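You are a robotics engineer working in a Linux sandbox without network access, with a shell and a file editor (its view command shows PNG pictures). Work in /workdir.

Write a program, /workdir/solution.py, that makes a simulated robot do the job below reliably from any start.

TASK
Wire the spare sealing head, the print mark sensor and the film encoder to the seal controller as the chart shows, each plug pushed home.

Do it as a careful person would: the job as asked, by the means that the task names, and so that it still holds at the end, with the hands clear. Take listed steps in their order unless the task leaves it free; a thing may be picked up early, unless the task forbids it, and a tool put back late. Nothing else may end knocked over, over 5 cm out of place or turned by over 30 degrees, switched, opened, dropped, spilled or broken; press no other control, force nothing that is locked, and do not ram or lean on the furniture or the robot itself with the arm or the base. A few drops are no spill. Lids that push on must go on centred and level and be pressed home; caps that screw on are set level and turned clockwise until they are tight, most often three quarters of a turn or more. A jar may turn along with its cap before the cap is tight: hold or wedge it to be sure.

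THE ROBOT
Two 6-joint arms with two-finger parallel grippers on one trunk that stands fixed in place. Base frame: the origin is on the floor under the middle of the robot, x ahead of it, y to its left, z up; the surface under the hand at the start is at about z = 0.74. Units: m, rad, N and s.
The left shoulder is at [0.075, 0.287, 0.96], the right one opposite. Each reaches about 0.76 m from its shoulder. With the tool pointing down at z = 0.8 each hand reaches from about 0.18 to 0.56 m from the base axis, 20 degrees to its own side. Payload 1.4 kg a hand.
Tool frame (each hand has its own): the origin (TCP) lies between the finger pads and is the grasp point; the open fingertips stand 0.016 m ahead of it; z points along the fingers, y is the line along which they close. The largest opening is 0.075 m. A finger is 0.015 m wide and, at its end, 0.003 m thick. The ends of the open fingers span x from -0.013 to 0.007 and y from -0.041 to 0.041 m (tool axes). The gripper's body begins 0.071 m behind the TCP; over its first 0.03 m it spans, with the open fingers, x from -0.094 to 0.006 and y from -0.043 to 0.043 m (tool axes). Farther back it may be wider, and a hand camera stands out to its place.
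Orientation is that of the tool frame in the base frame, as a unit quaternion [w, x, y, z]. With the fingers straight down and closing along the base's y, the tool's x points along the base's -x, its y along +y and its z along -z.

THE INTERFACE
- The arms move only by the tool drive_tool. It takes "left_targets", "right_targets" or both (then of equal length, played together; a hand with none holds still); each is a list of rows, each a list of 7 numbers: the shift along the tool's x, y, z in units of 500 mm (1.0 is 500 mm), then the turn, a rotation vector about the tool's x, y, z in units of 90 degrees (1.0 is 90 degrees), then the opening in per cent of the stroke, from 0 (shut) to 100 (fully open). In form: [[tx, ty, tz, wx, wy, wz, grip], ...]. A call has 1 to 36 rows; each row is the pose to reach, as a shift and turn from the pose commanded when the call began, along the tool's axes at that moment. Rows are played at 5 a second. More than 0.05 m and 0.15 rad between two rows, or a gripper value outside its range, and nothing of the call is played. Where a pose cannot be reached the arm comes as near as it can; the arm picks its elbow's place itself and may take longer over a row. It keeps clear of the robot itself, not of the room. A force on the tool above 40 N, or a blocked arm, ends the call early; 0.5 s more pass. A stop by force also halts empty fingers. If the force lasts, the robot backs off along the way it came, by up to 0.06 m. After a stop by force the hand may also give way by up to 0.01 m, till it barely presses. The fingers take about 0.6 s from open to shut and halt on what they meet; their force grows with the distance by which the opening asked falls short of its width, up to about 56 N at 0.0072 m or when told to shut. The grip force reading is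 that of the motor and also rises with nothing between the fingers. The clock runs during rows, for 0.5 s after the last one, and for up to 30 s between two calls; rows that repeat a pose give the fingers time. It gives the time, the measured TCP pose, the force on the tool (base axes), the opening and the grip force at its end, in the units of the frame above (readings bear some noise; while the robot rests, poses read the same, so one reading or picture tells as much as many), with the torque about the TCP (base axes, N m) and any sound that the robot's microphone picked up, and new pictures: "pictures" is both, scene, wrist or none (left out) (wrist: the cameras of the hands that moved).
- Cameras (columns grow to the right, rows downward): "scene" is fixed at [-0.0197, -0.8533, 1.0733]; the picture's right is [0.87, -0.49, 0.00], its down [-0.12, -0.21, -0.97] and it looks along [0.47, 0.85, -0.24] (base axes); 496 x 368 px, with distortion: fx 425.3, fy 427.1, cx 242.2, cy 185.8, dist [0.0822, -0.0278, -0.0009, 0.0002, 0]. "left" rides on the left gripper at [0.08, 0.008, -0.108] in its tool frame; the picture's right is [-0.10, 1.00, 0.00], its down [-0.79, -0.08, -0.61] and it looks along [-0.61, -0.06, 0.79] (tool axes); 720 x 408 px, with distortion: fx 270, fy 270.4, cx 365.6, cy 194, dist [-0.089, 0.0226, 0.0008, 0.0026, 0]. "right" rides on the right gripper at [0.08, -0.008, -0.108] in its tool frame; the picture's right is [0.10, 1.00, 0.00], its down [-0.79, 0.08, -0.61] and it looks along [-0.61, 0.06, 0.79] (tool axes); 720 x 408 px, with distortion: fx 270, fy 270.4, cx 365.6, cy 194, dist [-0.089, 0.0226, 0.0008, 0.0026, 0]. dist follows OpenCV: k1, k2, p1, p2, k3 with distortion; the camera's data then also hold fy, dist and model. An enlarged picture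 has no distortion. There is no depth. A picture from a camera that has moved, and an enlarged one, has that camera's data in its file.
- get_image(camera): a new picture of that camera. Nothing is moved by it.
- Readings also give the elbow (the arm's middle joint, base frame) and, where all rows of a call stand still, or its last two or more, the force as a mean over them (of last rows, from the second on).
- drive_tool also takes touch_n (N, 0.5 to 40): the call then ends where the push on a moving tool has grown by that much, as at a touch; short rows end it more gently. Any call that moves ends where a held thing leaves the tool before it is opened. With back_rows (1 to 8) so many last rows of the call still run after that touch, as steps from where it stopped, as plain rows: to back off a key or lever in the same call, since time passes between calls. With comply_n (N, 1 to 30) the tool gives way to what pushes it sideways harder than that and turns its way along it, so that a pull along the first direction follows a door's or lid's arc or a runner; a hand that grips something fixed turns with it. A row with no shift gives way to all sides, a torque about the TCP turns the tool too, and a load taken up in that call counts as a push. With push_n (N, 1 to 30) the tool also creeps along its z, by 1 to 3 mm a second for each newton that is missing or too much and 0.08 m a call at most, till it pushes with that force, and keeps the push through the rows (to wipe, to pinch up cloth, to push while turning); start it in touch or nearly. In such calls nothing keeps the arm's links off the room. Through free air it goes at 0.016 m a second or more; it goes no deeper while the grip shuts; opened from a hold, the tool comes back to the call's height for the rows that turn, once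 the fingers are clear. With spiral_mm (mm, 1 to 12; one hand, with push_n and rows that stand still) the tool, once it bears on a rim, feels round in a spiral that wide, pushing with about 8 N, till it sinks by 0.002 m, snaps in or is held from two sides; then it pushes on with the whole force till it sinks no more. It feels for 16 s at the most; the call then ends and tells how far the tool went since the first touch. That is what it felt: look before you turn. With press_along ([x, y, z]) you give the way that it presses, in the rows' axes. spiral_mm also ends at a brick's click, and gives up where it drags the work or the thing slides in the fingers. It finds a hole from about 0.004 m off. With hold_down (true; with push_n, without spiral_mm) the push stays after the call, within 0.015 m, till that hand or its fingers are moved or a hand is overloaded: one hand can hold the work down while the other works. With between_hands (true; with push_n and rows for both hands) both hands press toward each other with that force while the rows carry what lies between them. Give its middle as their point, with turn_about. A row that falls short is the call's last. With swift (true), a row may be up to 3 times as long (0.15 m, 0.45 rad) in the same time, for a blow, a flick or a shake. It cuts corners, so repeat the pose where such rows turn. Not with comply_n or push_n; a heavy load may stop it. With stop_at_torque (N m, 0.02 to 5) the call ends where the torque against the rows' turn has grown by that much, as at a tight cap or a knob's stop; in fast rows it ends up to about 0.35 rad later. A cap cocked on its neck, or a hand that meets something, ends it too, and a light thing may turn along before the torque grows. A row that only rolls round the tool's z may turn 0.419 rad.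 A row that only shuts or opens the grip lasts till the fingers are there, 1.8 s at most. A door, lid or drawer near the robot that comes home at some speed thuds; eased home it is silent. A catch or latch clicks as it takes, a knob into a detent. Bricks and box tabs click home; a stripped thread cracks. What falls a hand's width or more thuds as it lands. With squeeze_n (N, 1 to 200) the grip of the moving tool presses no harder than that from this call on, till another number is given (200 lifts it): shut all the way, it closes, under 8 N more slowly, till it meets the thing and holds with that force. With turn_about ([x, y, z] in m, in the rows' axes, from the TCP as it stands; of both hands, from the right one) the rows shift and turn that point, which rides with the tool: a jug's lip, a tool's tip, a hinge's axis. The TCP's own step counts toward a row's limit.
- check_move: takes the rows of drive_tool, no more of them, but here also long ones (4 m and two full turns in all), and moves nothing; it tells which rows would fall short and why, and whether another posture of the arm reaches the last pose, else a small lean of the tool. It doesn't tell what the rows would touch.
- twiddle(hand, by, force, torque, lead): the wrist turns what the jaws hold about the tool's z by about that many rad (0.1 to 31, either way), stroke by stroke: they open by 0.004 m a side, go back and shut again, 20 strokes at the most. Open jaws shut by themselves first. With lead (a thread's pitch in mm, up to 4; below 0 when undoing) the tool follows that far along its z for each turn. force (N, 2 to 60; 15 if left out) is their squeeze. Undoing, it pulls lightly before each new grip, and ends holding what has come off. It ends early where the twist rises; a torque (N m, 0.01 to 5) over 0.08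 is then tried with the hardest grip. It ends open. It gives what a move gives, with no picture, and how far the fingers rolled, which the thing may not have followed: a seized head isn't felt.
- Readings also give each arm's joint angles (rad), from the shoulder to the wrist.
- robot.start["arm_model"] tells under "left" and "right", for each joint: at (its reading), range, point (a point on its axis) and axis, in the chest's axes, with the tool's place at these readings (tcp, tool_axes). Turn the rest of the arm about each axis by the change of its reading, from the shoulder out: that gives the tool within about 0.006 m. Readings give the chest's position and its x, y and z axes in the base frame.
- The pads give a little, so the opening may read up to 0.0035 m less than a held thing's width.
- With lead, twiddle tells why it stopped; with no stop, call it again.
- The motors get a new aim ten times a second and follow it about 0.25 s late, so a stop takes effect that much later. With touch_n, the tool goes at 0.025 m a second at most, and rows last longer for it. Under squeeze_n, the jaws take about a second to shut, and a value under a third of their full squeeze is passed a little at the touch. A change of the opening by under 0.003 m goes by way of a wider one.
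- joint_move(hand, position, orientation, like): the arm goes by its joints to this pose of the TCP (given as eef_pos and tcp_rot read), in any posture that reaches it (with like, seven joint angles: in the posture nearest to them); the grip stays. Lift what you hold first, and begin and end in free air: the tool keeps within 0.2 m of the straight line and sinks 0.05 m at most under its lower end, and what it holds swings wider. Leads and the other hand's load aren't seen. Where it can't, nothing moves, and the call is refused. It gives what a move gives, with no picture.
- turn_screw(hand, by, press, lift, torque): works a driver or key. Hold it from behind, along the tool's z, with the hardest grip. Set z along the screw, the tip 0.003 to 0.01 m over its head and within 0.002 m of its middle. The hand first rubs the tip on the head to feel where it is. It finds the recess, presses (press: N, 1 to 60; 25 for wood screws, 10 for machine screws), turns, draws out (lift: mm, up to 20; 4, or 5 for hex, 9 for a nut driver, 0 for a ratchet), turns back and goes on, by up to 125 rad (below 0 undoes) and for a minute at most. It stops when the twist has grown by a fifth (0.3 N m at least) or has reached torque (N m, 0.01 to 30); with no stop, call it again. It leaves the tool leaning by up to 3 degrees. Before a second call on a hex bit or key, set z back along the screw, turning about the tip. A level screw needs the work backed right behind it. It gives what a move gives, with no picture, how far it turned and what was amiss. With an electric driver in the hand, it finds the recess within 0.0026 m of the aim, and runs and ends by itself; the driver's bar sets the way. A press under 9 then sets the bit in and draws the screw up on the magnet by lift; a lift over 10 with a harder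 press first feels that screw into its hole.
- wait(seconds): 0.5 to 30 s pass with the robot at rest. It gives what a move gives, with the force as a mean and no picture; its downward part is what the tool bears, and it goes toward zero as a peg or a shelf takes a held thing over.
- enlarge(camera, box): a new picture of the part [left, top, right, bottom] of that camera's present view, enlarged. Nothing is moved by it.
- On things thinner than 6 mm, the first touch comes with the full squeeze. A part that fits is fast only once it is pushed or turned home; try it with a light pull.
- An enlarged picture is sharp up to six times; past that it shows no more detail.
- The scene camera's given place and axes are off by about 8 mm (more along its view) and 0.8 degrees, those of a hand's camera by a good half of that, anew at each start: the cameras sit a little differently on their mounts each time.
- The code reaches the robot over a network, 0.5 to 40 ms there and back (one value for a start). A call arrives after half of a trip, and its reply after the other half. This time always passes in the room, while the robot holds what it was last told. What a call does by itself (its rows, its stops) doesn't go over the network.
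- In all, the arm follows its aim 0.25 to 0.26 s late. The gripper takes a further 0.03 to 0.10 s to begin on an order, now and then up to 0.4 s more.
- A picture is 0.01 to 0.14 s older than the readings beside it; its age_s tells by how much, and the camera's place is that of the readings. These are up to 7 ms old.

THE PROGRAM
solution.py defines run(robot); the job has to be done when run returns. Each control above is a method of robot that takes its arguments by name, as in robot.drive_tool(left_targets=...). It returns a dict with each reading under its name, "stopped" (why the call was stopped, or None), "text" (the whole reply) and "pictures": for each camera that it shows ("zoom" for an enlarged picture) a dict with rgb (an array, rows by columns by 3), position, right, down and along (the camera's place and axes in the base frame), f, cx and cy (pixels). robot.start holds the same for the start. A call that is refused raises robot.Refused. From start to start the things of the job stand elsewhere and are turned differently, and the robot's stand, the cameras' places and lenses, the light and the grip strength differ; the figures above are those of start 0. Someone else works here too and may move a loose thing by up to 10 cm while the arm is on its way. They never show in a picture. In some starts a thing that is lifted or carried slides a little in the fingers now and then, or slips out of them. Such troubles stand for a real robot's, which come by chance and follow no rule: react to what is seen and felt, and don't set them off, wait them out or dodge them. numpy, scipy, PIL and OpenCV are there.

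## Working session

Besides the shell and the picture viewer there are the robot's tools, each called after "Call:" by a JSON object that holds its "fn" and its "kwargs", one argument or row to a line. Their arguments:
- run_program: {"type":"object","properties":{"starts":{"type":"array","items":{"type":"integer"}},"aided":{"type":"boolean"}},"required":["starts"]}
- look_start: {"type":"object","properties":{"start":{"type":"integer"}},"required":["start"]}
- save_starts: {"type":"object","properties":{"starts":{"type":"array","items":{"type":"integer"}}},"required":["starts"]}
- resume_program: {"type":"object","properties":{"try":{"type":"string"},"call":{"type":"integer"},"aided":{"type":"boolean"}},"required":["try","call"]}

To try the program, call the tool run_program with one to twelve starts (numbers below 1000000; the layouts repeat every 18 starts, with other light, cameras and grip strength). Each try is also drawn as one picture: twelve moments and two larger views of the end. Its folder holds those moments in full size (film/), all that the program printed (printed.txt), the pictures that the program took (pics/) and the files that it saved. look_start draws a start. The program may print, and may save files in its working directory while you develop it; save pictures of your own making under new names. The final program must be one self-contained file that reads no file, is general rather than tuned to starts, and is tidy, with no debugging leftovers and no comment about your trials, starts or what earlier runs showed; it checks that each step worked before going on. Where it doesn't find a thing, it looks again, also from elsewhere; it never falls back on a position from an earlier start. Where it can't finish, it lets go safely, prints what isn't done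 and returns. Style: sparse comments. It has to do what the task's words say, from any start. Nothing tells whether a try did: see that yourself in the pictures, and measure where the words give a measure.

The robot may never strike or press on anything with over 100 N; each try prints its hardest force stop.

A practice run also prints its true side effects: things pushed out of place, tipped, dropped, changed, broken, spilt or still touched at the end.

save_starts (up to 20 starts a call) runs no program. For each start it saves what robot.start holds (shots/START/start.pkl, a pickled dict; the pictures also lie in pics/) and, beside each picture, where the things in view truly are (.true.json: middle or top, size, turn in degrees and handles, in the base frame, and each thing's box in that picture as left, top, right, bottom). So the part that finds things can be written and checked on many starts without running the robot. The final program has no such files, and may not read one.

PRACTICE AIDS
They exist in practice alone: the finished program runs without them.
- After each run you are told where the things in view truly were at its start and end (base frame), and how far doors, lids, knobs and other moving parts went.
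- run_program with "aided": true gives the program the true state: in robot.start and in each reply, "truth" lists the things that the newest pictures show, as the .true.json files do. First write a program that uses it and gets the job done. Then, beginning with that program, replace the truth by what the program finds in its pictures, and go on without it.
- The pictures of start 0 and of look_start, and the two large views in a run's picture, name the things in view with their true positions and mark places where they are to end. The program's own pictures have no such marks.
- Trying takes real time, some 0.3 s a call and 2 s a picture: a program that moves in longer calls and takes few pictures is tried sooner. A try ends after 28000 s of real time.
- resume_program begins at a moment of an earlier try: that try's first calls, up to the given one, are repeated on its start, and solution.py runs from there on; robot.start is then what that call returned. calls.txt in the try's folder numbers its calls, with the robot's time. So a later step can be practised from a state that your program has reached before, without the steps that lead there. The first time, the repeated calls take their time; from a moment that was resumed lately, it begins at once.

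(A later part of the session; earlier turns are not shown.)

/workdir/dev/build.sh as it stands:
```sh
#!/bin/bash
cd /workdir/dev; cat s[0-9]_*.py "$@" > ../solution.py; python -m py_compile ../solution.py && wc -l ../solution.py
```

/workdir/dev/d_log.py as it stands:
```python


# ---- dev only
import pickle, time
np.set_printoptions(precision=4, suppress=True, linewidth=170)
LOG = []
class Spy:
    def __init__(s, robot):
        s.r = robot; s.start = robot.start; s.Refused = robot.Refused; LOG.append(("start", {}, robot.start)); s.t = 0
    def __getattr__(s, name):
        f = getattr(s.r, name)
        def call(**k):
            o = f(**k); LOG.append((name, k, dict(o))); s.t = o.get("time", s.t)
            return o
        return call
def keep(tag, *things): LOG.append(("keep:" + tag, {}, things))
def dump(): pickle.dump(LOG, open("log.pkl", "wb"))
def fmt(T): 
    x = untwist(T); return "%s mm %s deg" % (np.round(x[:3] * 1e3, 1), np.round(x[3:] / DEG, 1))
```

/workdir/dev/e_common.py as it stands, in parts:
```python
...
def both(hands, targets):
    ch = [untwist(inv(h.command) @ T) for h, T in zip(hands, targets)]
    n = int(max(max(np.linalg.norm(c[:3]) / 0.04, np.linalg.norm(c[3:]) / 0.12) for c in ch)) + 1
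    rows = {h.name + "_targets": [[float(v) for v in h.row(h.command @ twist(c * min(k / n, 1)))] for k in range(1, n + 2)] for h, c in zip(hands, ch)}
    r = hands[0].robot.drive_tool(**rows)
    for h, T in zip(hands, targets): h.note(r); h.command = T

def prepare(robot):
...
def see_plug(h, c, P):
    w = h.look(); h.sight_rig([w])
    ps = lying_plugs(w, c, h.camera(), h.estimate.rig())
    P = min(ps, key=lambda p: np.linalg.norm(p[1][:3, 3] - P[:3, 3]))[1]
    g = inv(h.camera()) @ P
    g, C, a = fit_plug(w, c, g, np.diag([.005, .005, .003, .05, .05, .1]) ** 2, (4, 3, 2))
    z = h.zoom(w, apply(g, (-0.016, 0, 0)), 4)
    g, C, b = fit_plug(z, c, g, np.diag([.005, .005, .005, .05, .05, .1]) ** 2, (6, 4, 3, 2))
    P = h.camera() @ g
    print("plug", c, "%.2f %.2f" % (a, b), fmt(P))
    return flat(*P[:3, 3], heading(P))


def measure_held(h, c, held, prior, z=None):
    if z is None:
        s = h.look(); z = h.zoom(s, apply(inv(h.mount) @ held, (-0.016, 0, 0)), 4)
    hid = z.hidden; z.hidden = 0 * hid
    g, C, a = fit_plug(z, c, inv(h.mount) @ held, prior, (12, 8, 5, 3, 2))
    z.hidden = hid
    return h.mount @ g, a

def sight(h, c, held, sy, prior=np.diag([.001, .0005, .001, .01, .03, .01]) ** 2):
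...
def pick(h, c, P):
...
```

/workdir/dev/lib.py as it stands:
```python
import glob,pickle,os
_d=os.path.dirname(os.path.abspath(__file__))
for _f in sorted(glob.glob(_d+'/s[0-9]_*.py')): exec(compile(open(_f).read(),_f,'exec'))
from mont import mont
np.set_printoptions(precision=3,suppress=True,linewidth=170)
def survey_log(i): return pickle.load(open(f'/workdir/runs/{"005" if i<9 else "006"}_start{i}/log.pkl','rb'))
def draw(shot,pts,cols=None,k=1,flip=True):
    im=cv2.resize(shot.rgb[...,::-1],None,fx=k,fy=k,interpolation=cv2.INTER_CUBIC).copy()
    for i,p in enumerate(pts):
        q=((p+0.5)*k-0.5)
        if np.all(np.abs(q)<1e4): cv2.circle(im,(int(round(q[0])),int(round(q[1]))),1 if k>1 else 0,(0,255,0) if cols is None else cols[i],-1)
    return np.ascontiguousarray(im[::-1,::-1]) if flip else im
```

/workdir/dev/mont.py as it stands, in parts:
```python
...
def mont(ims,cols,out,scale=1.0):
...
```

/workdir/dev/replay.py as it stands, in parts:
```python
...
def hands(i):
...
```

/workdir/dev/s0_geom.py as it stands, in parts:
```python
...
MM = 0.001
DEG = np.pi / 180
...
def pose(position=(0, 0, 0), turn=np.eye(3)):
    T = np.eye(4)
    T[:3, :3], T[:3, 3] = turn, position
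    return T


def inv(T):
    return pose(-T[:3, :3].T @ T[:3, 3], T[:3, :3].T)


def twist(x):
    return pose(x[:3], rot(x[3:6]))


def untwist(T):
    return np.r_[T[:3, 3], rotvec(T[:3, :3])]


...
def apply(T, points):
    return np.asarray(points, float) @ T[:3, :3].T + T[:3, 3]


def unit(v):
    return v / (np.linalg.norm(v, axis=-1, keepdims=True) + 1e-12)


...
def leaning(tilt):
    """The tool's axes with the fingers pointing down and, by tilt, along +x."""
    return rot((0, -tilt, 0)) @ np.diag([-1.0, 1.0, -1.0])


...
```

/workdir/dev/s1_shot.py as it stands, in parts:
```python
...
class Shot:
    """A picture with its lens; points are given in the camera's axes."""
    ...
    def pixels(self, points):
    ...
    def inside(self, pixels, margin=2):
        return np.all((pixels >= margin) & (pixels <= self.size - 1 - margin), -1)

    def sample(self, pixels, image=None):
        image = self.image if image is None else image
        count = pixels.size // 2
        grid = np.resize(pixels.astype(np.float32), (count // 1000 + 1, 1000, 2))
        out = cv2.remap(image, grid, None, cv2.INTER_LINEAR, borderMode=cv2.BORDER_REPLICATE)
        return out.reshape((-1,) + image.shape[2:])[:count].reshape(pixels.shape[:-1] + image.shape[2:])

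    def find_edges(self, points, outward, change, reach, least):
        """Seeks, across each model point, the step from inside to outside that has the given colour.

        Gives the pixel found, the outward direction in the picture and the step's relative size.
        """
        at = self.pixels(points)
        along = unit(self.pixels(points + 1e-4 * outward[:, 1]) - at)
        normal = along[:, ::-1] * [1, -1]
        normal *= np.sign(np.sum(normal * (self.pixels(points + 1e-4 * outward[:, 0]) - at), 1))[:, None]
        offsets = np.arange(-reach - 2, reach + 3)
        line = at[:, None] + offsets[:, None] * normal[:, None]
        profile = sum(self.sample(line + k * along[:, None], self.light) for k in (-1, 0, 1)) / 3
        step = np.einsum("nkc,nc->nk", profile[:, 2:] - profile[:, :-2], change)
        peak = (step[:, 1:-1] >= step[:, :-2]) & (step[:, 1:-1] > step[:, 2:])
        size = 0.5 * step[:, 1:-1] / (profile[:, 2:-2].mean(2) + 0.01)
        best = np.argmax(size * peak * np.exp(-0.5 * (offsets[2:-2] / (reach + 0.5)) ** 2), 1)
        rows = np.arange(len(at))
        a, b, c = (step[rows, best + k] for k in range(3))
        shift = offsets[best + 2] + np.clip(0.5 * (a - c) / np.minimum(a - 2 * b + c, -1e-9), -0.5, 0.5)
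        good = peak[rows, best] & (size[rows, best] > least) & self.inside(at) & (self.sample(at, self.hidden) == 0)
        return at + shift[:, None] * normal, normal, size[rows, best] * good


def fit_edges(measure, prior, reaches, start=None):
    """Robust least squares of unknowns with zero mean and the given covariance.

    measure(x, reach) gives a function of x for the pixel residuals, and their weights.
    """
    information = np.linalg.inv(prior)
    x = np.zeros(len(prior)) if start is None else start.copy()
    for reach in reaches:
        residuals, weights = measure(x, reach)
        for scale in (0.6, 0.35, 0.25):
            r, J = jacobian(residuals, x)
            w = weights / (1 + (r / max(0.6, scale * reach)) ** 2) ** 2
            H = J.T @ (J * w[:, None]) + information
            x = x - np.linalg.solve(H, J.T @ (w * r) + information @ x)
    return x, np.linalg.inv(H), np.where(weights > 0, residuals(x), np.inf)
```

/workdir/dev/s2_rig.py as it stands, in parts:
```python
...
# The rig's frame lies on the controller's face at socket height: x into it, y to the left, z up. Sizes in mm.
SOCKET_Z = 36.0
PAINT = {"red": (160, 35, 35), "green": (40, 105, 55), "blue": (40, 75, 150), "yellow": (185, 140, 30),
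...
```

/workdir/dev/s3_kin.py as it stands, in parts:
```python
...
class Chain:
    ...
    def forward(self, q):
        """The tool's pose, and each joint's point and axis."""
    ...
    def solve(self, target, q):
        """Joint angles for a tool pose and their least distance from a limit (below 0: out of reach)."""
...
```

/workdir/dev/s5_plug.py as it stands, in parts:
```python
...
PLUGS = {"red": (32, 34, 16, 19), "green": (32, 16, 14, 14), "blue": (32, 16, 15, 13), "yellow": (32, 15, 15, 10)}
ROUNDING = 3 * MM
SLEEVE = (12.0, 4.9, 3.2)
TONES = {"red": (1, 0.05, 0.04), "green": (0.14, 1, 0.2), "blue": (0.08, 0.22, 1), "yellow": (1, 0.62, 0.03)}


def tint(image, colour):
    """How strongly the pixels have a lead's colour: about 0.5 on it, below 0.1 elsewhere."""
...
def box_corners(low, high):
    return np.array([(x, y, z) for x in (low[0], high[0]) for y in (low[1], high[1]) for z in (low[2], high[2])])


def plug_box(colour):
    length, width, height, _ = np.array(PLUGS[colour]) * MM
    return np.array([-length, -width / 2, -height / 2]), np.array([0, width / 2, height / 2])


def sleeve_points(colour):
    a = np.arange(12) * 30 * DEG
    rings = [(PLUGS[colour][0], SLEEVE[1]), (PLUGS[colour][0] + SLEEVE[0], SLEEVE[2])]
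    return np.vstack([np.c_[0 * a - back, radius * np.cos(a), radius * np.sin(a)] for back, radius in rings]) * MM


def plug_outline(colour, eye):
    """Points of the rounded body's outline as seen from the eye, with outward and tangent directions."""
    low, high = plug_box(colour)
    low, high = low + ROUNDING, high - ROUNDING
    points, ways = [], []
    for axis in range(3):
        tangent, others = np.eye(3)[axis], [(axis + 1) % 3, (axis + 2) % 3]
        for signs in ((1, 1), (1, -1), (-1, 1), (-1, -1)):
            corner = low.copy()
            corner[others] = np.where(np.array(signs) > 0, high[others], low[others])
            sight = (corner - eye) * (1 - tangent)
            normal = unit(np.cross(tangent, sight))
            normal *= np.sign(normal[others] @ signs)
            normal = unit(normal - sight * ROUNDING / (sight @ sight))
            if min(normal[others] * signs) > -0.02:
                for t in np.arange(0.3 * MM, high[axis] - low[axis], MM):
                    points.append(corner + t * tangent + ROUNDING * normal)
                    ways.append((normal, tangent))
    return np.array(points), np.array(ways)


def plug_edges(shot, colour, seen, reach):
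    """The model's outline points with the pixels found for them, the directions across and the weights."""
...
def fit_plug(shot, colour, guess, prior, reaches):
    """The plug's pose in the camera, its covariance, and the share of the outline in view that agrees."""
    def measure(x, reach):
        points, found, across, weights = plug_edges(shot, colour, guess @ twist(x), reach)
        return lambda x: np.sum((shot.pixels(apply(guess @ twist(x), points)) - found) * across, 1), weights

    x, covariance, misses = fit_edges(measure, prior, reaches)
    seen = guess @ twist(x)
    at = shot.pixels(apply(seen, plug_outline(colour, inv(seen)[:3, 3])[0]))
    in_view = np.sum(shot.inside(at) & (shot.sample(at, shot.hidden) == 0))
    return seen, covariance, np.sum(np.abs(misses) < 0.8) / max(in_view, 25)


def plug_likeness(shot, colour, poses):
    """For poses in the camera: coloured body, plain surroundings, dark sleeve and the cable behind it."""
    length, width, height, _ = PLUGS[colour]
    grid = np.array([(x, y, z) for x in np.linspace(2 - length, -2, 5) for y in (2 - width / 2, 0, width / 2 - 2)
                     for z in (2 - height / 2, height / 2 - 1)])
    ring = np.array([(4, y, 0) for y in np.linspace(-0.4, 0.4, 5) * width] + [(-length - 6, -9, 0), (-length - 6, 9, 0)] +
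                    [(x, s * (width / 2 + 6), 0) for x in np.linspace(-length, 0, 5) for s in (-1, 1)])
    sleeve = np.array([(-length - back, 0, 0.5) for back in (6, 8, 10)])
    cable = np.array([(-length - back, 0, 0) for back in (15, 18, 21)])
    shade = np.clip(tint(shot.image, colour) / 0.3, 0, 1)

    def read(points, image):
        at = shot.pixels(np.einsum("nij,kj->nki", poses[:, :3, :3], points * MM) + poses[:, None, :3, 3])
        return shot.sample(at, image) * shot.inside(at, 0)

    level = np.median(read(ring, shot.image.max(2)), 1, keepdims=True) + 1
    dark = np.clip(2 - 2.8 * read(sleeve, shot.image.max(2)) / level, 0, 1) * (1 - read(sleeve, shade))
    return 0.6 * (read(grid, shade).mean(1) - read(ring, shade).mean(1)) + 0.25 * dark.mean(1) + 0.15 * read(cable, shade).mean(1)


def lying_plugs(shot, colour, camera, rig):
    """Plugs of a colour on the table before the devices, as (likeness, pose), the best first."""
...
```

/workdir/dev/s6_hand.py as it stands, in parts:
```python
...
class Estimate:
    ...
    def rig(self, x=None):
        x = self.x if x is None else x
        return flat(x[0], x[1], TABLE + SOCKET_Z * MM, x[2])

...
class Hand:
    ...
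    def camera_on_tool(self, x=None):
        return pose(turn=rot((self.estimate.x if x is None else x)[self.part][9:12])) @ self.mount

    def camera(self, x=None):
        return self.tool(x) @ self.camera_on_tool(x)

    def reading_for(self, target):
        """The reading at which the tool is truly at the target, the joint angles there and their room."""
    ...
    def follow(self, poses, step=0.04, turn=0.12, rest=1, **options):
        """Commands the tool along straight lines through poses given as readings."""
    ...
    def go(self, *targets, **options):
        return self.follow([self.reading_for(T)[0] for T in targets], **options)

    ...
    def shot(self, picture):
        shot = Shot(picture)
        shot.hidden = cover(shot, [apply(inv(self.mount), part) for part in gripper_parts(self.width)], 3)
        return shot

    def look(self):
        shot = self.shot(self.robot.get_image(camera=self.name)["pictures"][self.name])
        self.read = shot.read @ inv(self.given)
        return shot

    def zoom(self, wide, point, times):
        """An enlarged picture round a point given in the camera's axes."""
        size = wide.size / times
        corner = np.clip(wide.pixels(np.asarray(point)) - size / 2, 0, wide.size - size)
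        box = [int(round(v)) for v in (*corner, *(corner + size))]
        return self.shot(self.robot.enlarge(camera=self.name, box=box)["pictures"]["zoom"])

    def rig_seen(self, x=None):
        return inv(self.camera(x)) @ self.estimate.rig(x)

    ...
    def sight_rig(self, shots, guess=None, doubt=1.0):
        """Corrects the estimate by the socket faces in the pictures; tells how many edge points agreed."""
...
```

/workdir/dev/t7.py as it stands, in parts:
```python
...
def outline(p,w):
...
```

```bash
cd /workdir; cat $(ls -d runs/*|tail -1)/printed.txt | cut -c1-170
```

```text
left [-0.9 -4.   2.8] mm [0.2 0.1 0. ] deg True 1020 [ 0.4759 -0.0707 -0.049 ]
right [-0.9 -0.6  5.7] mm [0.  0.1 0. ] deg True 1175 [ 0.4856 -0.0654 -0.011 ]
plug green 0.80 0.67 [406.7 286.9 743.6] mm [-2.9 -1.3 93.1] deg
held 0.0151 0.18181818181818182 [-0.9 -0.4 -1.8] mm [ 0.  -2.4 -1.1] deg
   slip [ 0.1 -0.1 -0.1] mm [-0.  -0.4 -0.1] deg 0.24 454 | tip [-17.1   2.2  -0.6] [ 0.6 -0.4  0.1]
   slip [ 0.1 -0.  -0.1] mm [-0.  -0.2 -0.1] deg 0.25 444 | tip [-6.2 -1.2  2. ] [-0.4 -0.9  0.1]
   slip [ 0.1 -0.   0. ] mm [-0.  0. -0.] deg 0.24 462 | tip [-6.7 -1.4  0. ] [-0.1  0.3 -0.3]
   slip [ 0.1 -0.   0. ] mm [-0.  -0.  -0.1] deg 0.26 449 | tip [-3.1 -0.2 -0.3] [-0.1  0.3 -0.3]
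0 c-q [-4.  2. -1. -1. -1. -2.] tau [ 0.09 -0.02 -0.09 -0.07 -0.03 -0.03] [-0.2  0.2  0.1]  []
   slip [1.  0.  0.3] mm [ 0.   0.4 -0.1] deg 0.25 443 | tip [ 0.9 -0.6 -0.1] [-0.   0.7 -0.4]
1 c-q [ -5.   3.  -1. -12.   0.  -4.] tau [-0.33  0.22 -0.13 -0.17  0.11  0.  ] [-1.2 -0.4  1. ]  []
   slip [ 0.6 -0.  -0. ] mm [-0.  -0.1 -0. ] deg 0.25 440 | tip [ 2.2 -0.9 -0.2] [ 0.   1.  -0.5]
2 c-q [ -5.   8.  -7. -16.   4.  -1.] tau [-0.11  0.31 -0.35 -0.33  0.02 -0.  ] [-2.   0.4  1.5]  []
   slip [ 0.4  0.  -0.1] mm [ 0. -0.  0.] deg 0.26 441 | tip [ 3.2 -0.9 -0.4] [ 0.   1.3 -0.7]
3 c-q [ -5.  10.  -7. -26.   7.  -0.] tau [-0.25  0.34 -0.66 -0.58  0.01  0.04] [-3.2  0.5  2.1]  []
   slip [ 0.1  0.  -0.1] mm [ 0.  -0.   0.1] deg 0.26 442 | tip [ 3.8 -0.8 -0.5] [ 0.1  1.8 -0.8]
4 c-q [ -8.  11.  -5. -41.   7.  -3.] tau [-0.46  0.61 -0.39 -0.49  0.14 -0.04] [-3.1 -0.2  2.7]  []
   slip [ 0.2 -0.   0. ] mm [ 0.  0. -0.] deg 0.30 447 | tip [ 4.2 -0.9 -0.5] [ 0.3  2.4 -0.8]
5 c-q [ -9.  15.  -7. -50.   8.  -3.] tau [-0.37  0.63 -0.78 -0.78  0.1   0.03] [-4.3  0.6  3.3]  []
   slip [-0. -0.  0.] mm [ 0.  0. -0.] deg 0.25 440 | tip [ 4.4 -0.8 -0.6] [ 0.4  2.9 -0.8]
6 c-q [-11.  18. -10. -58.  11.  -3.] tau [-0.65  1.17 -0.67 -0.89  0.18 -0.01] [-5.4  0.2  5. ]  []
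   slip [ 0.1  0.  -0. ] mm [ 0. -0.  0.] deg 0.24 445 | tip [ 4.6 -0.8 -0.7] [ 0.4  3.4 -0.9]
7 c-q [-11.  20.  -8. -73.  10.  -6.] tau [-0.98  1.01 -1.04 -1.11  0.3  -0.05] [-6.6 -0.3  4.9]  []
   slip [0. 0. 0.] mm [0.  0.1 0. ] deg 0.30 448 | tip [ 4.8 -0.9 -0.7] [ 0.6  4.  -1. ]
8 c-q [-12.  23. -11. -77.  10.  -4.] tau [-0.82  0.79 -0.9  -0.96  0.25 -0.01] [-5.5 -0.2  4. ]  []
   slip [-0.   0.  -0.1] mm [ 0.  -0.1 -0. ] deg 0.25 447 | tip [ 6.2 -0.8 -0.9] [ 0.7  4.1 -1. ]
9 c-q [-13.  25. -14. -80.  11.  -4.] tau [-1.04  1.76 -0.72 -1.15  0.29 -0.02] [-7.2 -0.2  7. ]  []
   slip [ 0. -0.  0.] mm [ 0.  0. -0.] deg 0.26 450 | tip [ 7.6 -0.9 -0.9] [ 0.8  4.4 -1.1]
10 c-q [-15.  28. -17. -88.  12.  -6.] tau [-0.84  1.23 -1.32 -1.39  0.21  0.  ] [-8.   0.6  5.9]  []
   slip [-0.  -0.   0.1] mm [ 0.  -0.  -0.1] deg 0.25 445 | tip [ 7.5 -0.9 -0.8] [ 1.   4.8 -1.2]
11 c-q [ -17.   30.  -15. -103.   14.   -6.] tau [-0.9   1.58 -0.82 -1.17  0.22 -0.02] [-7.1  0.1  6.4]  []
   slip [ 0.   0.  -0.1] mm [ 0. -0.  0.] deg 0.24 449 | tip [ 7.6 -0.9 -0.9] [ 1.   5.5 -1.4]
12 c-q [ -15.   29.  -12. -118.   20.   -4.] tau [-1.3   1.9  -0.96 -1.4   0.39 -0.04] [-8.6 -0.4  7.6]  []
   slip [ 0.  -0.  -0.1] mm [ 0. -0.  0.] deg 0.27 458 | tip [ 7.6 -0.9 -1.1] [ 1.   6.2 -1.5]
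13 c-q [ -18.   34.  -18. -124.   21.   -6.] tau [-1.3   2.28 -0.88 -1.5   0.36 -0.02] [-9.1 -0.2  8.8]  []
   slip [-0.  -0.   0.1] mm [ 0.   0.1 -0. ] deg 0.24 448 | tip [ 7.6 -1.  -1. ] [ 1.1  6.7 -1.6]
14 c-q [ -17.   36.  -18. -134.   25.   -4.] tau [-1.33  2.54 -0.68 -1.48  0.35 -0.01] [-9.  -0.3  9.4]  []
   slip [ 0.1 -0.  -0.1] mm [ 0.  -0.2 -0. ] deg 0.26 446 | tip [ 7.7 -1.  -1.1] [ 1.   7.1 -1.7]
15 c-q [ -18.   37.  -18. -148.   28.   -4.] tau [-1.32  1.97 -1.38 -1.81  0.4  -0.03] [-10.2   0.1   8.4]  []
   slip [ 0.  -0.   0.1] mm [ 0.   0.  -0.1] deg 0.25 446 | tip [ 7.7 -1.1 -1.1] [ 1.2  7.8 -1.9]
plug red 0.79 0.91 [306.3 305.6 746.1] mm [ 0.7 -0.4 94.3] deg
held 0.0329 0.4375 [-1.3 -0.1 -0. ] mm [-0.  -0.9 -0.6] deg
   slip [ 0.1 -0.  -0.3] mm [0.  2.1 0.1] deg 0.47 334 | tip [-16.9  -1.4  -2.3] [-0.2  2.4  0.5]
   slip [ 1.2  0.1 -0.4] mm [-0.  -0.5 -0. ] deg 0.42 314 | tip [-5.3 -1.6  2. ] [-0.2 -0.8 -0.4]
   slip [-1.1 -0.1  0.3] mm [-0.1  0.7  0.2] deg 0.53 283 | tip [-8.5 -0.1 -1.1] [-0.3  0.8  0. ]
   slip [-0.1 -0.   0.1] mm [ 0.1  0.  -0.1] deg 0.49 316 | tip [-4.2  0.1  0.3] [-0.1  0.2 -0. ]
0 c-q [ -3.   4. -11.   2.   5.  -3.] tau [-0.08 -0.27 -0.4  -0.17  0.05 -0.03] [-0.8 -0.1 -0.5]  []
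   slip [-0.1  0.   0. ] mm [-0.   0.2  0. ] deg 0.48 312 | tip [-1.5  0.4  0. ] [ 0.1  0.3 -0.1]
1 c-q [-2.  5. -8. -2.  4. -3.] tau [-0.25 -0.29 -0.64 -0.35  0.09 -0.01] [-1.6 -0.4 -0.1]  []
   slip [0.1 0.  0.1] mm [-0.1 -2.1  0. ] deg 0.52 300 | tip [1.5 0.7 1.1] [ 0.  -1.7  0. ]
2 c-q [-4.  4. -9. -6.  5. -3.] tau [ 0.09 -0.09 -0.3  -0.16 -0.05 -0.05] [-0.8  0.2  0.1]  []
   slip [ 0.2  0.  -0. ] mm [-0.  -0.3 -0. ] deg 0.52 293 | tip [ 3.3 -0.1  0.5] [-0.1 -1.7 -0.2]
3 c-q [-4.  5. -9. -8.  6. -5.] tau [-0.3  -0.15 -0.63 -0.34  0.14 -0.06] [-2.  -0.5  0.3]  []
   slip [ 1.6  0.2 -0.8] mm [0.2 1.5 0.1] deg 0.48 295 | tip [ 7.   0.1 -0.8] [ 0.2 -0.  -0.1]
4 c-q [ -6.   8.  -8. -23.   5.  -6.] tau [-0.51  0.27 -0.45 -0.32  0.18 -0.03] [-2.5 -0.9  1.6]  []
   slip [ 0.  0. -0.] mm [0.  0.  0.1] deg 0.46 289 | tip [ 7.6  0.  -0.9] [ 0.3  0.6 -0. ]
5 c-q [ -5.  12. -12. -30.   5.  -6.] tau [-0.45  0.18 -1.08 -0.71  0.17 -0.06] [-4.4 -0.5  2.2]  []
   slip [-1.6 -0.2  0.5] mm [-0.   1.  -0.1] deg 0.47 295 | tip [ 6.6 -0.2 -0.7] [ 0.3  1.9 -0.1]
6 c-q [ -6.  18. -15. -36.   9.  -4.] tau [-0.32  0.6  -0.8  -0.62  0.11 -0.03] [-4.4 -0.1  3.3]  []
   slip [-0.3  0.   0.1] mm [ 0.1 -0.  -0. ] deg 0.47 294 | tip [ 6.9 -0.2 -0.6] [ 0.3  2.2 -0.2]
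7 c-q [ -6.  15. -10. -42.   8.  -5.] tau [-0.35  0.7  -0.39 -0.41  0.13 -0.08] [-3.2 -0.5  3.1]  []
   slip [-0.  0. -0.] mm [0.  0.2 0. ] deg 0.48 293 | tip [10.4 -0.2 -0.7] [ 0.3  2.5 -0.1]
8 c-q [ -5.  18. -10. -47.   9.  -7.] tau [-0.23  0.83 -1.06 -0.87  0.12 -0.06] [-5.8  0.3  4.5]  []
   slip [-0. -0.  0.] mm [-0.  -0.1 -0.1] deg 0.45 286 | tip [12.4 -0.3 -0.7] [ 0.3  2.7 -0.2]
9 c-q [ -5.  20. -10. -62.  11.  -6.] tau [-0.33  1.35 -0.85 -0.83  0.08 -0.02] [-6.4  0.2  5.9]  []
   slip [ 1.1  0.2 -0.3] mm [ 0.1 -0.6  0.2] deg 0.39 287 | tip [13.4  0.  -0.8] [ 0.3  2.7 -0. ]
10 c-q [ -6.  25. -12. -73.  11.  -8.] tau [-0.77  1.3  -1.62 -1.31  0.32 -0.1 ] [-9.2 -0.5  6.7]  []
   slip [ 0.8  0.1 -0.2] mm [ 0.1 -0.5  0. ] deg 0.45 290 | tip [14.3  0.1 -1. ] [ 0.5  2.7 -0. ]
11 c-q [ -7.  29. -14. -84.  12.  -9.] tau [-0.17  1.92 -1.08 -1.09  0.03 -0.02] [-8.6  1.   8. ]  []
   slip [ 0. -0.  0.] mm [-0.1  0.  -0. ] deg 0.45 293 | tip [14.3  0.1 -1.1] [ 0.4  3.4 -0. ]
12 c-q [ -8.  31. -14. -97.  11. -10.] tau [-0.87  2.21 -1.14 -1.25  0.32 -0.08] [-9.8 -0.6  9.2]  []
   slip [ 0.1 -0.   0.2] mm [-0.2 -0.4 -0.1] deg 0.43 288 | tip [14.4  0.  -1.2] [ 0.3  3.6 -0.1]
13 c-q [ -10.   34.  -17. -107.   12.  -12.] tau [-0.61  1.99 -1.59 -1.51  0.23 -0.06] [-10.7   0.2   9. ]  []
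   slip [0.4 0.1 0.1] mm [-0.  -0.8  0. ] deg 0.43 290 | tip [14.7  0.1 -1.2] [ 0.3  3.3 -0.1]
14 c-q [ -11.   38.  -17. -120.   12.  -13.] tau [-0.46  2.56 -1.19 -1.42  0.1  -0.05] [-10.6   0.5  10.4]  []
   slip [-0.4 -0.   0.4] mm [-0.1 -0.4  0.1] deg 0.42 287 | tip [14.4  0.1 -1.2] [ 0.3  3.5 -0. ]
15 c-q [ -11.   39.  -16. -133.   13.  -12.] tau [-0.36  2.32 -1.61 -1.69  0.1  -0.04] [-11.4   0.9  10.2]  []
   slip [0.3 0.  0.2] mm [ 0.  -0.7 -0. ] deg 0.48 285 | tip [14.6  0.2 -1.3] [ 0.4  3.5 -0.1]
```

```bash
cd /workdir/dev; sed -i 's/^SOCKET_Z = 36.0/SOCKET_Z = 37.5/' s2_rig.py; cat > t14.py <<'E'
from replay import *
L=pickle.load(open('/workdir/runs/009_start0/log.pkl','rb'))
_,est,Hs=hands(0); H=Hs['left']; out=[]
GRIP = pose((-0.026, 0, 0.011), leaning(30 * DEG))
Z=[k for k,(n,a,r) in enumerate(L) if n=='enlarge']
print(Z)
for c,ks in (('green',(Z[7],Z[8],Z[20])),('red',(Z[30],Z[31],Z[45]))):
    for k in ks:
        z=Shot(L[k][2]['pictures']['zoom'])
        g,C,a=fit_plug(z,c,inv(H.mount)@inv(GRIP),np.diag([.003,.002,.003,.02,.1,.02])**2,(16,12,8,5,3,2))
        print(c,k,a,untwist(GRIP@H.mount@g)*[1e3,1e3,1e3,57,57,57],np.sqrt(np.diag(C))*[1e3,1e3,1e3,57,57,57])
        p,f,a,w=plug_edges(z,c,g,3); q=z.pixels(apply(g,p))
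        im=draw(z,np.vstack([q,z.pixels(apply(g,sleeve_points(c)))]),[(255,255,255) if x>0 else (255,0,0) for x in w]+[(0,255,255)]*26,2)
        cc=(z.size-1-q.mean(0))*2; out.append(cv2.getRectSubPix(im,(800,600),tuple(cc)))
mont(out,3,'../my/m.png',0.7)
E
python t14.py
```

```text
[3, 5, 8, 10, 12, 14, 19, 24, 27, 30, 33, 36, 39, 42, 45, 48, 51, 54, 57, 60, 63, 66, 69, 72, 75, 78, 81, 84, 89, 94, 99, 102, 105, 108, 111, 114, 117, 120, 123, 126, 129, 132, 135, 138, 141, 144, 147, 150, 153, 156, 159, 164]
green 24 0.25 [ 1.792 -0.487  0.105  0.378 -5.487 -1.204] [1.161 0.093 0.569 0.979 1.835 0.234]
green 27 0.28688524590163933 [ 1.331  0.085 -0.204  0.405 -4.173  0.053] [0.719 0.245 1.666 0.814 3.771 0.525]
green 63 0.30327868852459017 [ 1.518  0.199 -1.237  0.179 -3.118  0.308] [0.763 0.221 1.424 0.8   3.175 0.482]
red 99 0.4375 [-1.279 -0.13  -0.024 -0.027 -0.891 -0.582] [0.232 0.083 0.115 0.249 0.541 0.197]
red 102 0.46875 [-1.188  0.003 -0.273  0.083  1.312 -0.149] [0.258 0.192 0.101 0.301 0.281 0.409]
red 144 0.4609375 [ 0.829  0.252 -1.     0.213  0.563 -0.008] [0.331 0.115 0.118 0.265 0.28  0.28 ]
```

View /workdir/my/m.png

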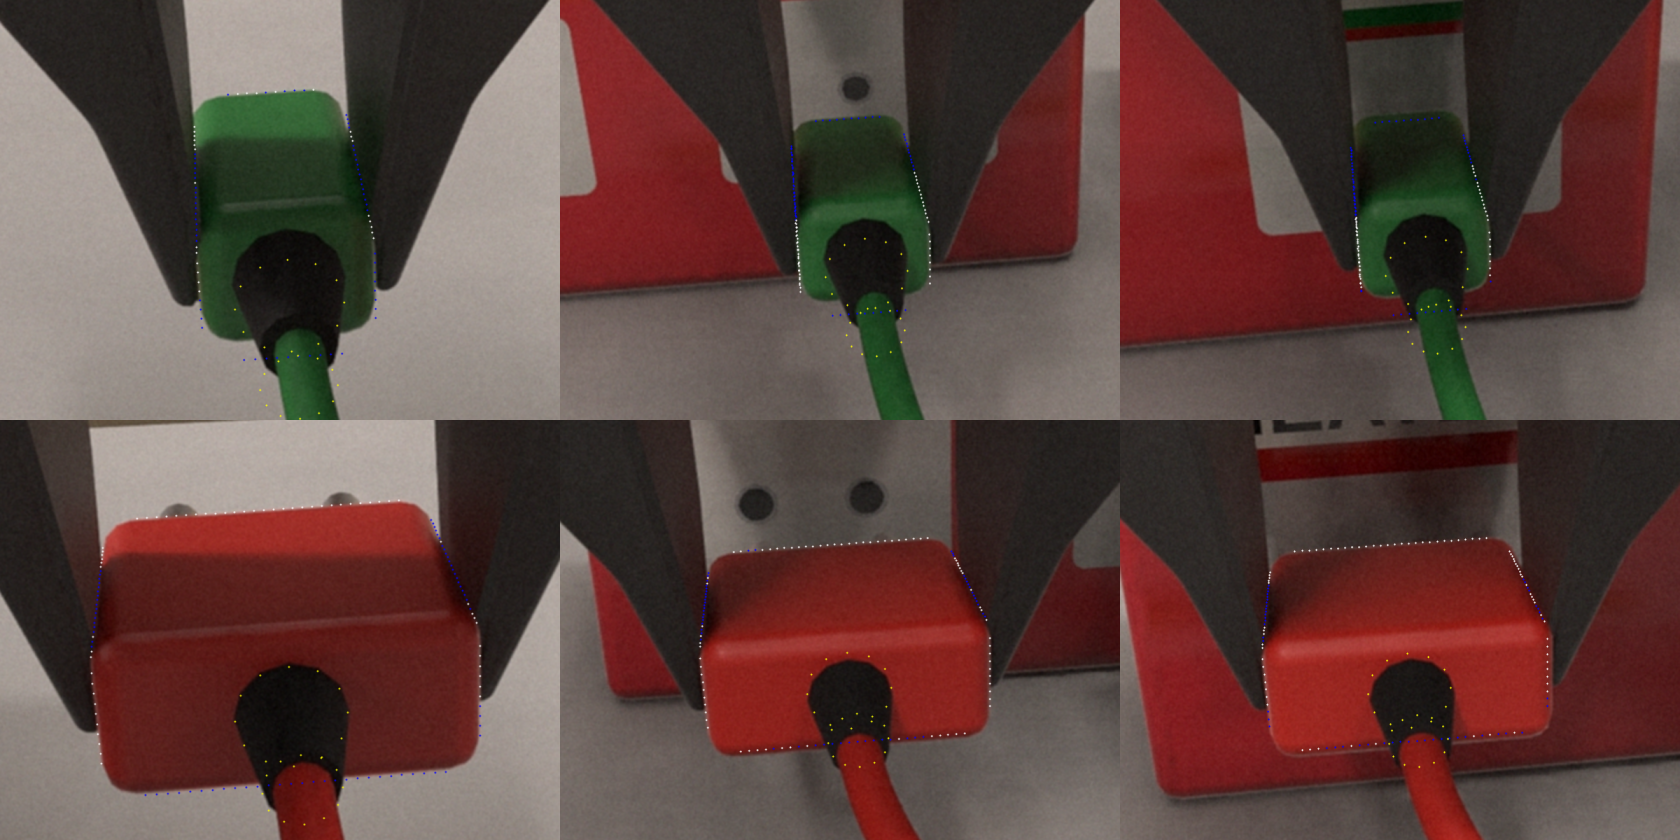

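```bash
cd /workdir/dev; python - <<'E'
s=open('s5_plug.py').read()
a=s.index("def plug_outline"); b=s.index("def plug_likeness")
s=s[:a]+'''def outline(corners, radius, eye):
    """Outline points of a rounded convex body as seen from the eye, with their outward directions."""
    view = unit(corners.mean(0) - eye)
    across = unit(np.cross(view, (0.3, 0.5, 0.8)))
    plane = (corners - eye) @ np.c_[across, np.cross(view, across)] / ((corners - eye) @ view)[:, None]
    hull = corners[cv2.convexHull(np.float32(1000 * plane), returnPoints=False)[:, 0]]
    ends = np.roll(hull, -1, 0)
    spans = np.cross(ends - hull, unit(hull - eye))
    normals = unit(spans) * np.sign(np.sum(spans * (hull - corners.mean(0))))
    points, outward = [], []
    for start, end, span, normal, following in zip(hull, ends, spans, normals, np.roll(normals, -1, 0)):
        count = int(np.linalg.norm(span) / MM + 0.5)
        points += [start + (end - start) * (k + 0.5) / count for k in range(count)]
        outward += [normal] * count
        count = int(np.linalg.norm(following - normal) * radius / MM + 0.5)
        points += [end] * count
        outward += [unit(normal + (following - normal) * (k + 0.5) / count) for k in range(count)]
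    return np.array(points) + radius * np.array(outward), np.array(outward)


def within(points, edge, outward):
    """Which points appear inside an outline."""
    return np.all(points @ outward.T < np.sum(edge * outward, 1) + 0.3 * MM, 1)


def plug_outline(colour, eye):
    """The visible outline of body and sleeve: points, outward directions, and which are the sleeve's."""
    low, high = plug_box(colour)
    body = outline(box_corners(low + ROUNDING, high - ROUNDING), ROUNDING, eye)
    sleeve = outline(sleeve_points(colour), 0, eye)
    behind = eye[0] < low[0]
    shown = np.r_[~(within(body[0], *sleeve) & behind), ~within(sleeve[0], *body) | behind]
    dark = np.arange(len(shown)) >= len(body[0])
    return np.r_[body[0], sleeve[0]][shown], np.r_[body[1], sleeve[1]][shown], dark[shown]


def edge_likeness(inner, outer, colour, dark):
    """How much the colours on either side look like the edge of a plug's body, or of its sleeve."""
    own, other = (np.clip(tint(side, colour) / 0.3, 0, 1) for side in (inner, outer))
    rise = np.log((outer.max(-1) + 12) / (inner.max(-1) + 12))
    body = np.maximum(own - other, 0.8 * np.minimum(np.abs(rise), 0.6) * np.clip(own + 0.5 - 1.5 * other, 0, 1))
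    return np.clip(np.where(dark, np.minimum(1.5 * rise, 1) * (1 - own), body), 0, 1)


def plug_edges(shot, colour, seen, reach):
    """The model's outline points with the pixels found for them, the directions across and the weights."""
    points, outward, dark = plug_outline(colour, inv(seen)[:3, 3])
    tangent = np.cross(outward, unit(points - inv(seen)[:3, 3]))
    at, across, offsets, profile = shot.profiles(apply(seen, points), np.stack([outward, tangent], 1) @ seen[:3, :3].T, reach + 2)
    shown = 255 * profile ** (1 / 2.2)
    likeness = edge_likeness(shown[:, :-6], shown[:, 6:], colour, dark[:, None])
    step = np.linalg.norm(profile[:, 2:] - profile[:, :-2], axis=2)[:, 1:-1]
    shift, weights = best_peaks(step, likeness, reach)
    weights *= (weights > 0.15) * shot.inside(at) * (shot.sample(at, shot.hidden) == 0)
    return points, at + shift[:, None] * across, across, weights


def search_plug(shot, colour, guess, prior):
    """The likeliest of many poses drawn round a guess, as a twist from it."""
    points, outward, dark = plug_outline(colour, inv(guess)[:3, 3])
    random, middle, spread = np.random.default_rng(0), np.zeros(6), prior
    for margin in (1.6 * MM, 1.0 * MM, 0.6 * MM, 0.4 * MM):
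        x = random.multivariate_normal(middle, spread, 500)
        inner, outer = (shot.sample(shot.pixels(apply(guess, p + np.cross(x[:, None, 3:], p) + x[:, None, :3])))
                        for p in (points - margin * outward, points + margin * outward))
        score = edge_likeness(inner, outer, colour, dark).mean(1) - 0.002 * np.sum(x @ np.linalg.inv(prior) * x, 1)
        best = x[np.argsort(-score)[:25]]
        middle, spread = best.mean(0), 1.5 * np.cov(best.T) + 0.002 * prior
    return middle


def fit_plug(shot, colour, guess, prior, search=True):
    """The plug's pose in the camera, its covariance, and the share of the outline in view that agrees."""
    def measure(x, reach):
        points, found, across, weights = plug_edges(shot, colour, guess @ twist(x), reach)
        return lambda x: np.sum((shot.pixels(apply(guess @ twist(x), points)) - found) * across, 1), weights

    x, covariance, misses = fit_edges(measure, prior, (5, 3, 2, 2), search_plug(shot, colour, guess, prior) if search else None)
    seen = guess @ twist(x)
    at = shot.pixels(apply(seen, plug_outline(colour, inv(seen)[:3, 3])[0]))
    in_view = np.sum(shot.inside(at) & (shot.sample(at, shot.hidden) == 0))
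    return seen, covariance, np.sum(np.abs(misses) < 1) / max(in_view, 30)


'''+s[b:]
s=s.replace('TONES = {"red": (1, 0.05, 0.04), "green": (0.14, 1, 0.2), "blue": (0.08, 0.22, 1), "yellow": (1, 0.62, 0.03)}\n','')
open('s5_plug.py','w').write(s)
s=open('s1_shot.py').read()
a=s.index("    def find_edges"); b=s.index("def fit_edges")
s=s[:a]+'''    def profiles(self, points, ways, reach):
        """Light along lines across model points, whose ways are their outward and tangent directions."""
        at = self.pixels(points)
        along = unit(self.pixels(points + 1e-4 * ways[:, 1]) - at)
        across = along[:, ::-1] * [1, -1]
        across *= np.sign(np.sum(across * (self.pixels(points + 1e-4 * ways[:, 0]) - at), 1))[:, None]
        line = at[:, None] + np.arange(-reach, reach + 1)[:, None] * across[:, None]
        return at, across, sum(self.sample(line + k * along[:, None], self.light) for k in (-1, 0, 1)) / 3

    def find_edges(self, points, ways, change, reach, least):
        """Seeks steps of the given colour from inside to outside: their pixels, directions and relative sizes."""
        at, across, profile = self.profiles(points, ways, reach + 2)
        step = np.einsum("nkc,nc->nk", profile[:, 2:] - profile[:, :-2], change)
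        shift, size = best_peaks(step, 0.5 * step[:, 1:-1] / (profile[:, 2:-2].mean(2) + 0.01))
        return at + shift[:, None] * across, across, size * (size > least) * self.open_at(at)


def best_peaks(step, worth):
    """In each row the offset from the middle of the best peak, near ones preferred, and its worth."""
    reach = worth.shape[1] // 2
    worth = worth * (step[:, 1:-1] >= step[:, :-2]) * (step[:, 1:-1] > step[:, 2:])
    best = np.argmax(worth * np.exp(-0.5 * (np.arange(-reach, reach + 1) / (reach + 0.5)) ** 2), 1)
    rows = np.arange(len(step))
    a, b, c = (step[rows, best + k] for k in range(3))
    return best - reach + np.clip(0.5 * (a - c) / np.minimum(a - 2 * b + c, -1e-9), -0.5, 0.5), worth[rows, best]


'''+s[b:]
s=s.replace('''    def sample(self''','''    def open_at(self, pixels):
        return self.inside(pixels) & (self.sample(pixels, self.hidden) == 0)

    def sample(self''')
open('s1_shot.py','w').write(s)
s=open('s5_plug.py').read()
s=s.replace("at, across, offsets, profile = shot.profiles(apply(seen, points), np.stack([outward, tangent], 1) @ seen[:3, :3].T, reach + 2)","at, across, profile = shot.profiles(apply(seen, points), np.stack([outward, tangent], 1) @ seen[:3, :3].T, reach + 3)")
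s=s.replace("best_peaks(step, likeness, reach)","best_peaks(step, likeness * step[:, 1:-1] / (step.max(1, keepdims=True) + 1e-9))")
s=s.replace("(weights > 0.15) * shot.inside(at) * (shot.sample(at, shot.hidden) == 0)","(weights > 0.15) * shot.open_at(at)")
s=s.replace("np.sum(shot.inside(at) & (shot.sample(at, shot.hidden) == 0))","np.sum(shot.open_at(at))")
open('s5_plug.py','w').write(s)
s=open('s2_rig.py').read()
s=s.replace("shot.inside(at) & (shot.sample(at, shot.hidden) == 0)","shot.open_at(at)")
open('s2_rig.py','w').write(s)
s=open('t14.py').read()
s=s.replace(",(16,12,8,5,3,2))",")").replace("np.vstack([q,z.pixels(apply(g,sleeve_points(c)))])","q").replace("[(255,255,255) if x>0 else (255,0,0) for x in w]+[(0,255,255)]*26","[(255,0,0) if x==0 else (255,255,255) if abs(e)<1 else (0,255,255) for x,e in zip(w,np.sum((q-f)*a,1))]")
open('t14.py','w').write(s)
E
time python t14.py
```

```text
[3, 5, 8, 10, 12, 14, 19, 24, 27, 30, 33, 36, 39, 42, 45, 48, 51, 54, 57, 60, 63, 66, 69, 72, 75, 78, 81, 84, 89, 94, 99, 102, 105, 108, 111, 114, 117, 120, 123, 126, 129, 132, 135, 138, 141, 144, 147, 150, 153, 156, 159, 164]
green 24 0.6326530612244898 [ 0.463  0.103  0.026  0.103  0.845 -0.378] [0.542 0.086 0.193 0.523 0.187 0.163]
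green 27 0.6464646464646465 [-0.152  0.212  0.146  0.04   1.066  0.051] [0.655 0.127 0.234 0.675 0.235 0.221]
green 63 0.6161616161616161 [ 0.06  -0.031 -0.023  0.05   1.163 -0.382] [0.696 0.194 0.253 0.704 0.237 0.317]
red 99 0.7746478873239436 [-1.078 -0.151 -0.298 -0.034 -0.007 -0.66 ] [0.205 0.088 0.077 0.159 0.138 0.178]
red 102 0.75 [-1.129  0.099 -0.406  0.004  0.247 -0.036] [0.26  0.136 0.099 0.203 0.168 0.271]
red 144 0.5 [-1.477  0.156 -0.158 -0.386  0.082  0.138] [0.318 0.109 0.123 0.33  0.187 0.209]
real	0m3.476s
user	0m3.268s
sys	0m0.404s
```

View /workdir/my/m.png

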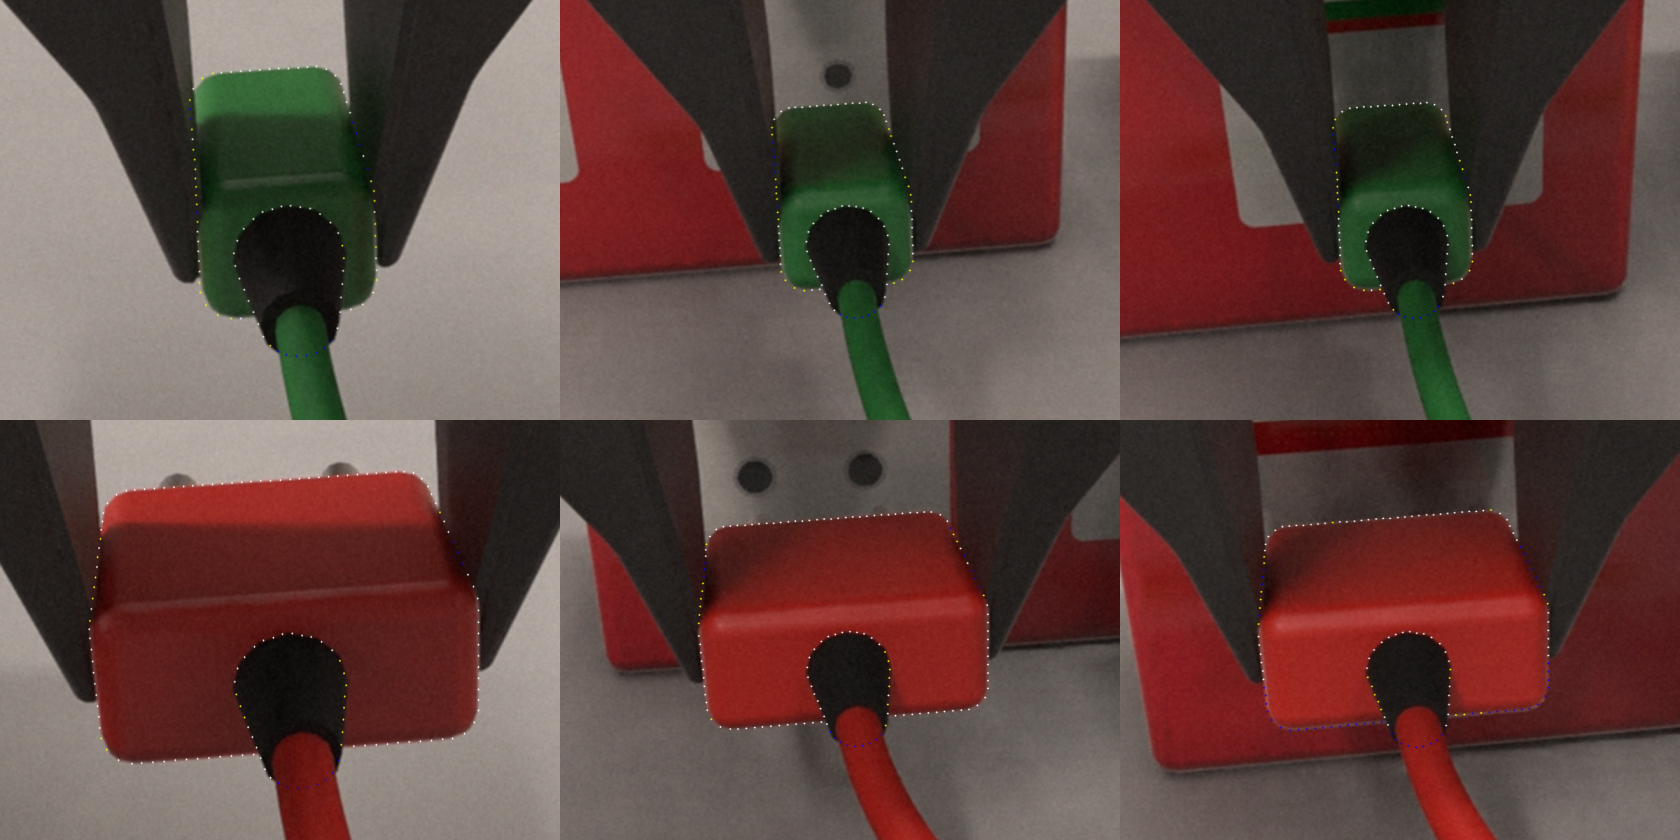

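```bash
cd /workdir/dev; sed -i 's/ \*\* 2, (4, 3, 2))/ ** 2)/; s/ \*\* 2, (6, 4, 3, 2))/ ** 2)/; s/prior, (12, 8, 5, 3, 2))/prior)/' e_common.py
cat > e7.py <<'E'

STIFF = np.array([80, 80, 80, 12, 12, 12.])
def run(robot):
    robot = Spy(robot)
    try:
        est, hands, W = prepare(robot)
        for hi, c, sy, sgn in ((0, "green", 225, 1), (0, "red", 295, 1), (1, "blue", -35, 1), (1, "yellow", -212, -1)):
            h, o = hands[hi], hands[1 - hi]
            both([h, o], [pose((0.36, 0.17 * h.side, 0.98), leaning(0)), pose((0.3, -0.35 * h.side, 0.98), leaning(0))])
            w = h.look(); h.sight_rig([w])
            P = max((p[1] for p in lying_plugs(w, c, h.camera(), est.rig())), key=lambda P: sgn * P[1, 3])
            held = pick(h, c, P); pin = PLUGS[c][3] * MM
            S = lambda: est.rig() @ pose((0, sy * MM, 0))
            at = lambda d: S() @ pose((-d, 0, 0)) @ inv(held) @ h.mount @ inv(h.camera_on_tool())
            h.go(pose((-0.03, 0, 0.03)) @ at(pin + 0.015), at(pin + 0.015))
            held, E = sight(h, c, held, sy)
            for k in range(5):
                want = h.reading_for(at(pin + max(0.003, 0.009 - 0.003 * k)))[0]
                h.follow([h.command @ inv(h.read) @ want], rest=0)
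                held, E = sight(h, c, held, sy)
                if k >= 2 and np.linalg.norm(apply(E, (pin, 0, 0))[1:]) < 0.0008: break
            way = S()[:3, 0]; home = h.reading_for(at(0))[0]
            h.follow([pose(way * 0.006) @ h.command], rest=0)
            for F in (0, 2, 4, 6, 8, 10, 12, 14, 17, 20, 24, 28):
                d = (h.read[:3, 3] - home[:3, 3]) @ way
                q = h.chain.solve(pose(way * (d + 0.001)) @ home, h.q)[0]
                T, p, a = h.chain.forward(q); tau = np.cross(a, apply(T @ held, (0, 0, 0)) - p) @ way * F
                r = h.follow([h.chain.forward(q + tau / STIFF)[0]], rest=1, turn=0.06)
                print(c[0], F, "d %.1f" % ((h.read[:3, 3] - home[:3, 3]) @ way * 1e3), h.force, r["stopped"] or "", [l for l in r["text"].split("\n") if "sound" in l or "click" in l] or "", end="")
                held, E = sight(h, c, held, sy)
                if r["stopped"]: break
            h.follow([h.read], rest=1); held, E = sight(h, c, held, sy)
            h.opening = (PLUGS[c][1] + 12) / 0.75; h.follow([h.command], rest=2)
            h.follow([pose((0.01, 0, 0.06)) @ h.command]); s = h.look(); h.zoom(s, apply(h.rig_seen(), (-0.01, sy * MM, 0)), 4)
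            h.follow([pose((-0.03, 0, 0.06)) @ h.command])
    finally:
        dump()
E
./build.sh d_log.py e_common.py e7.py
```

```text
842 ../solution.py
```

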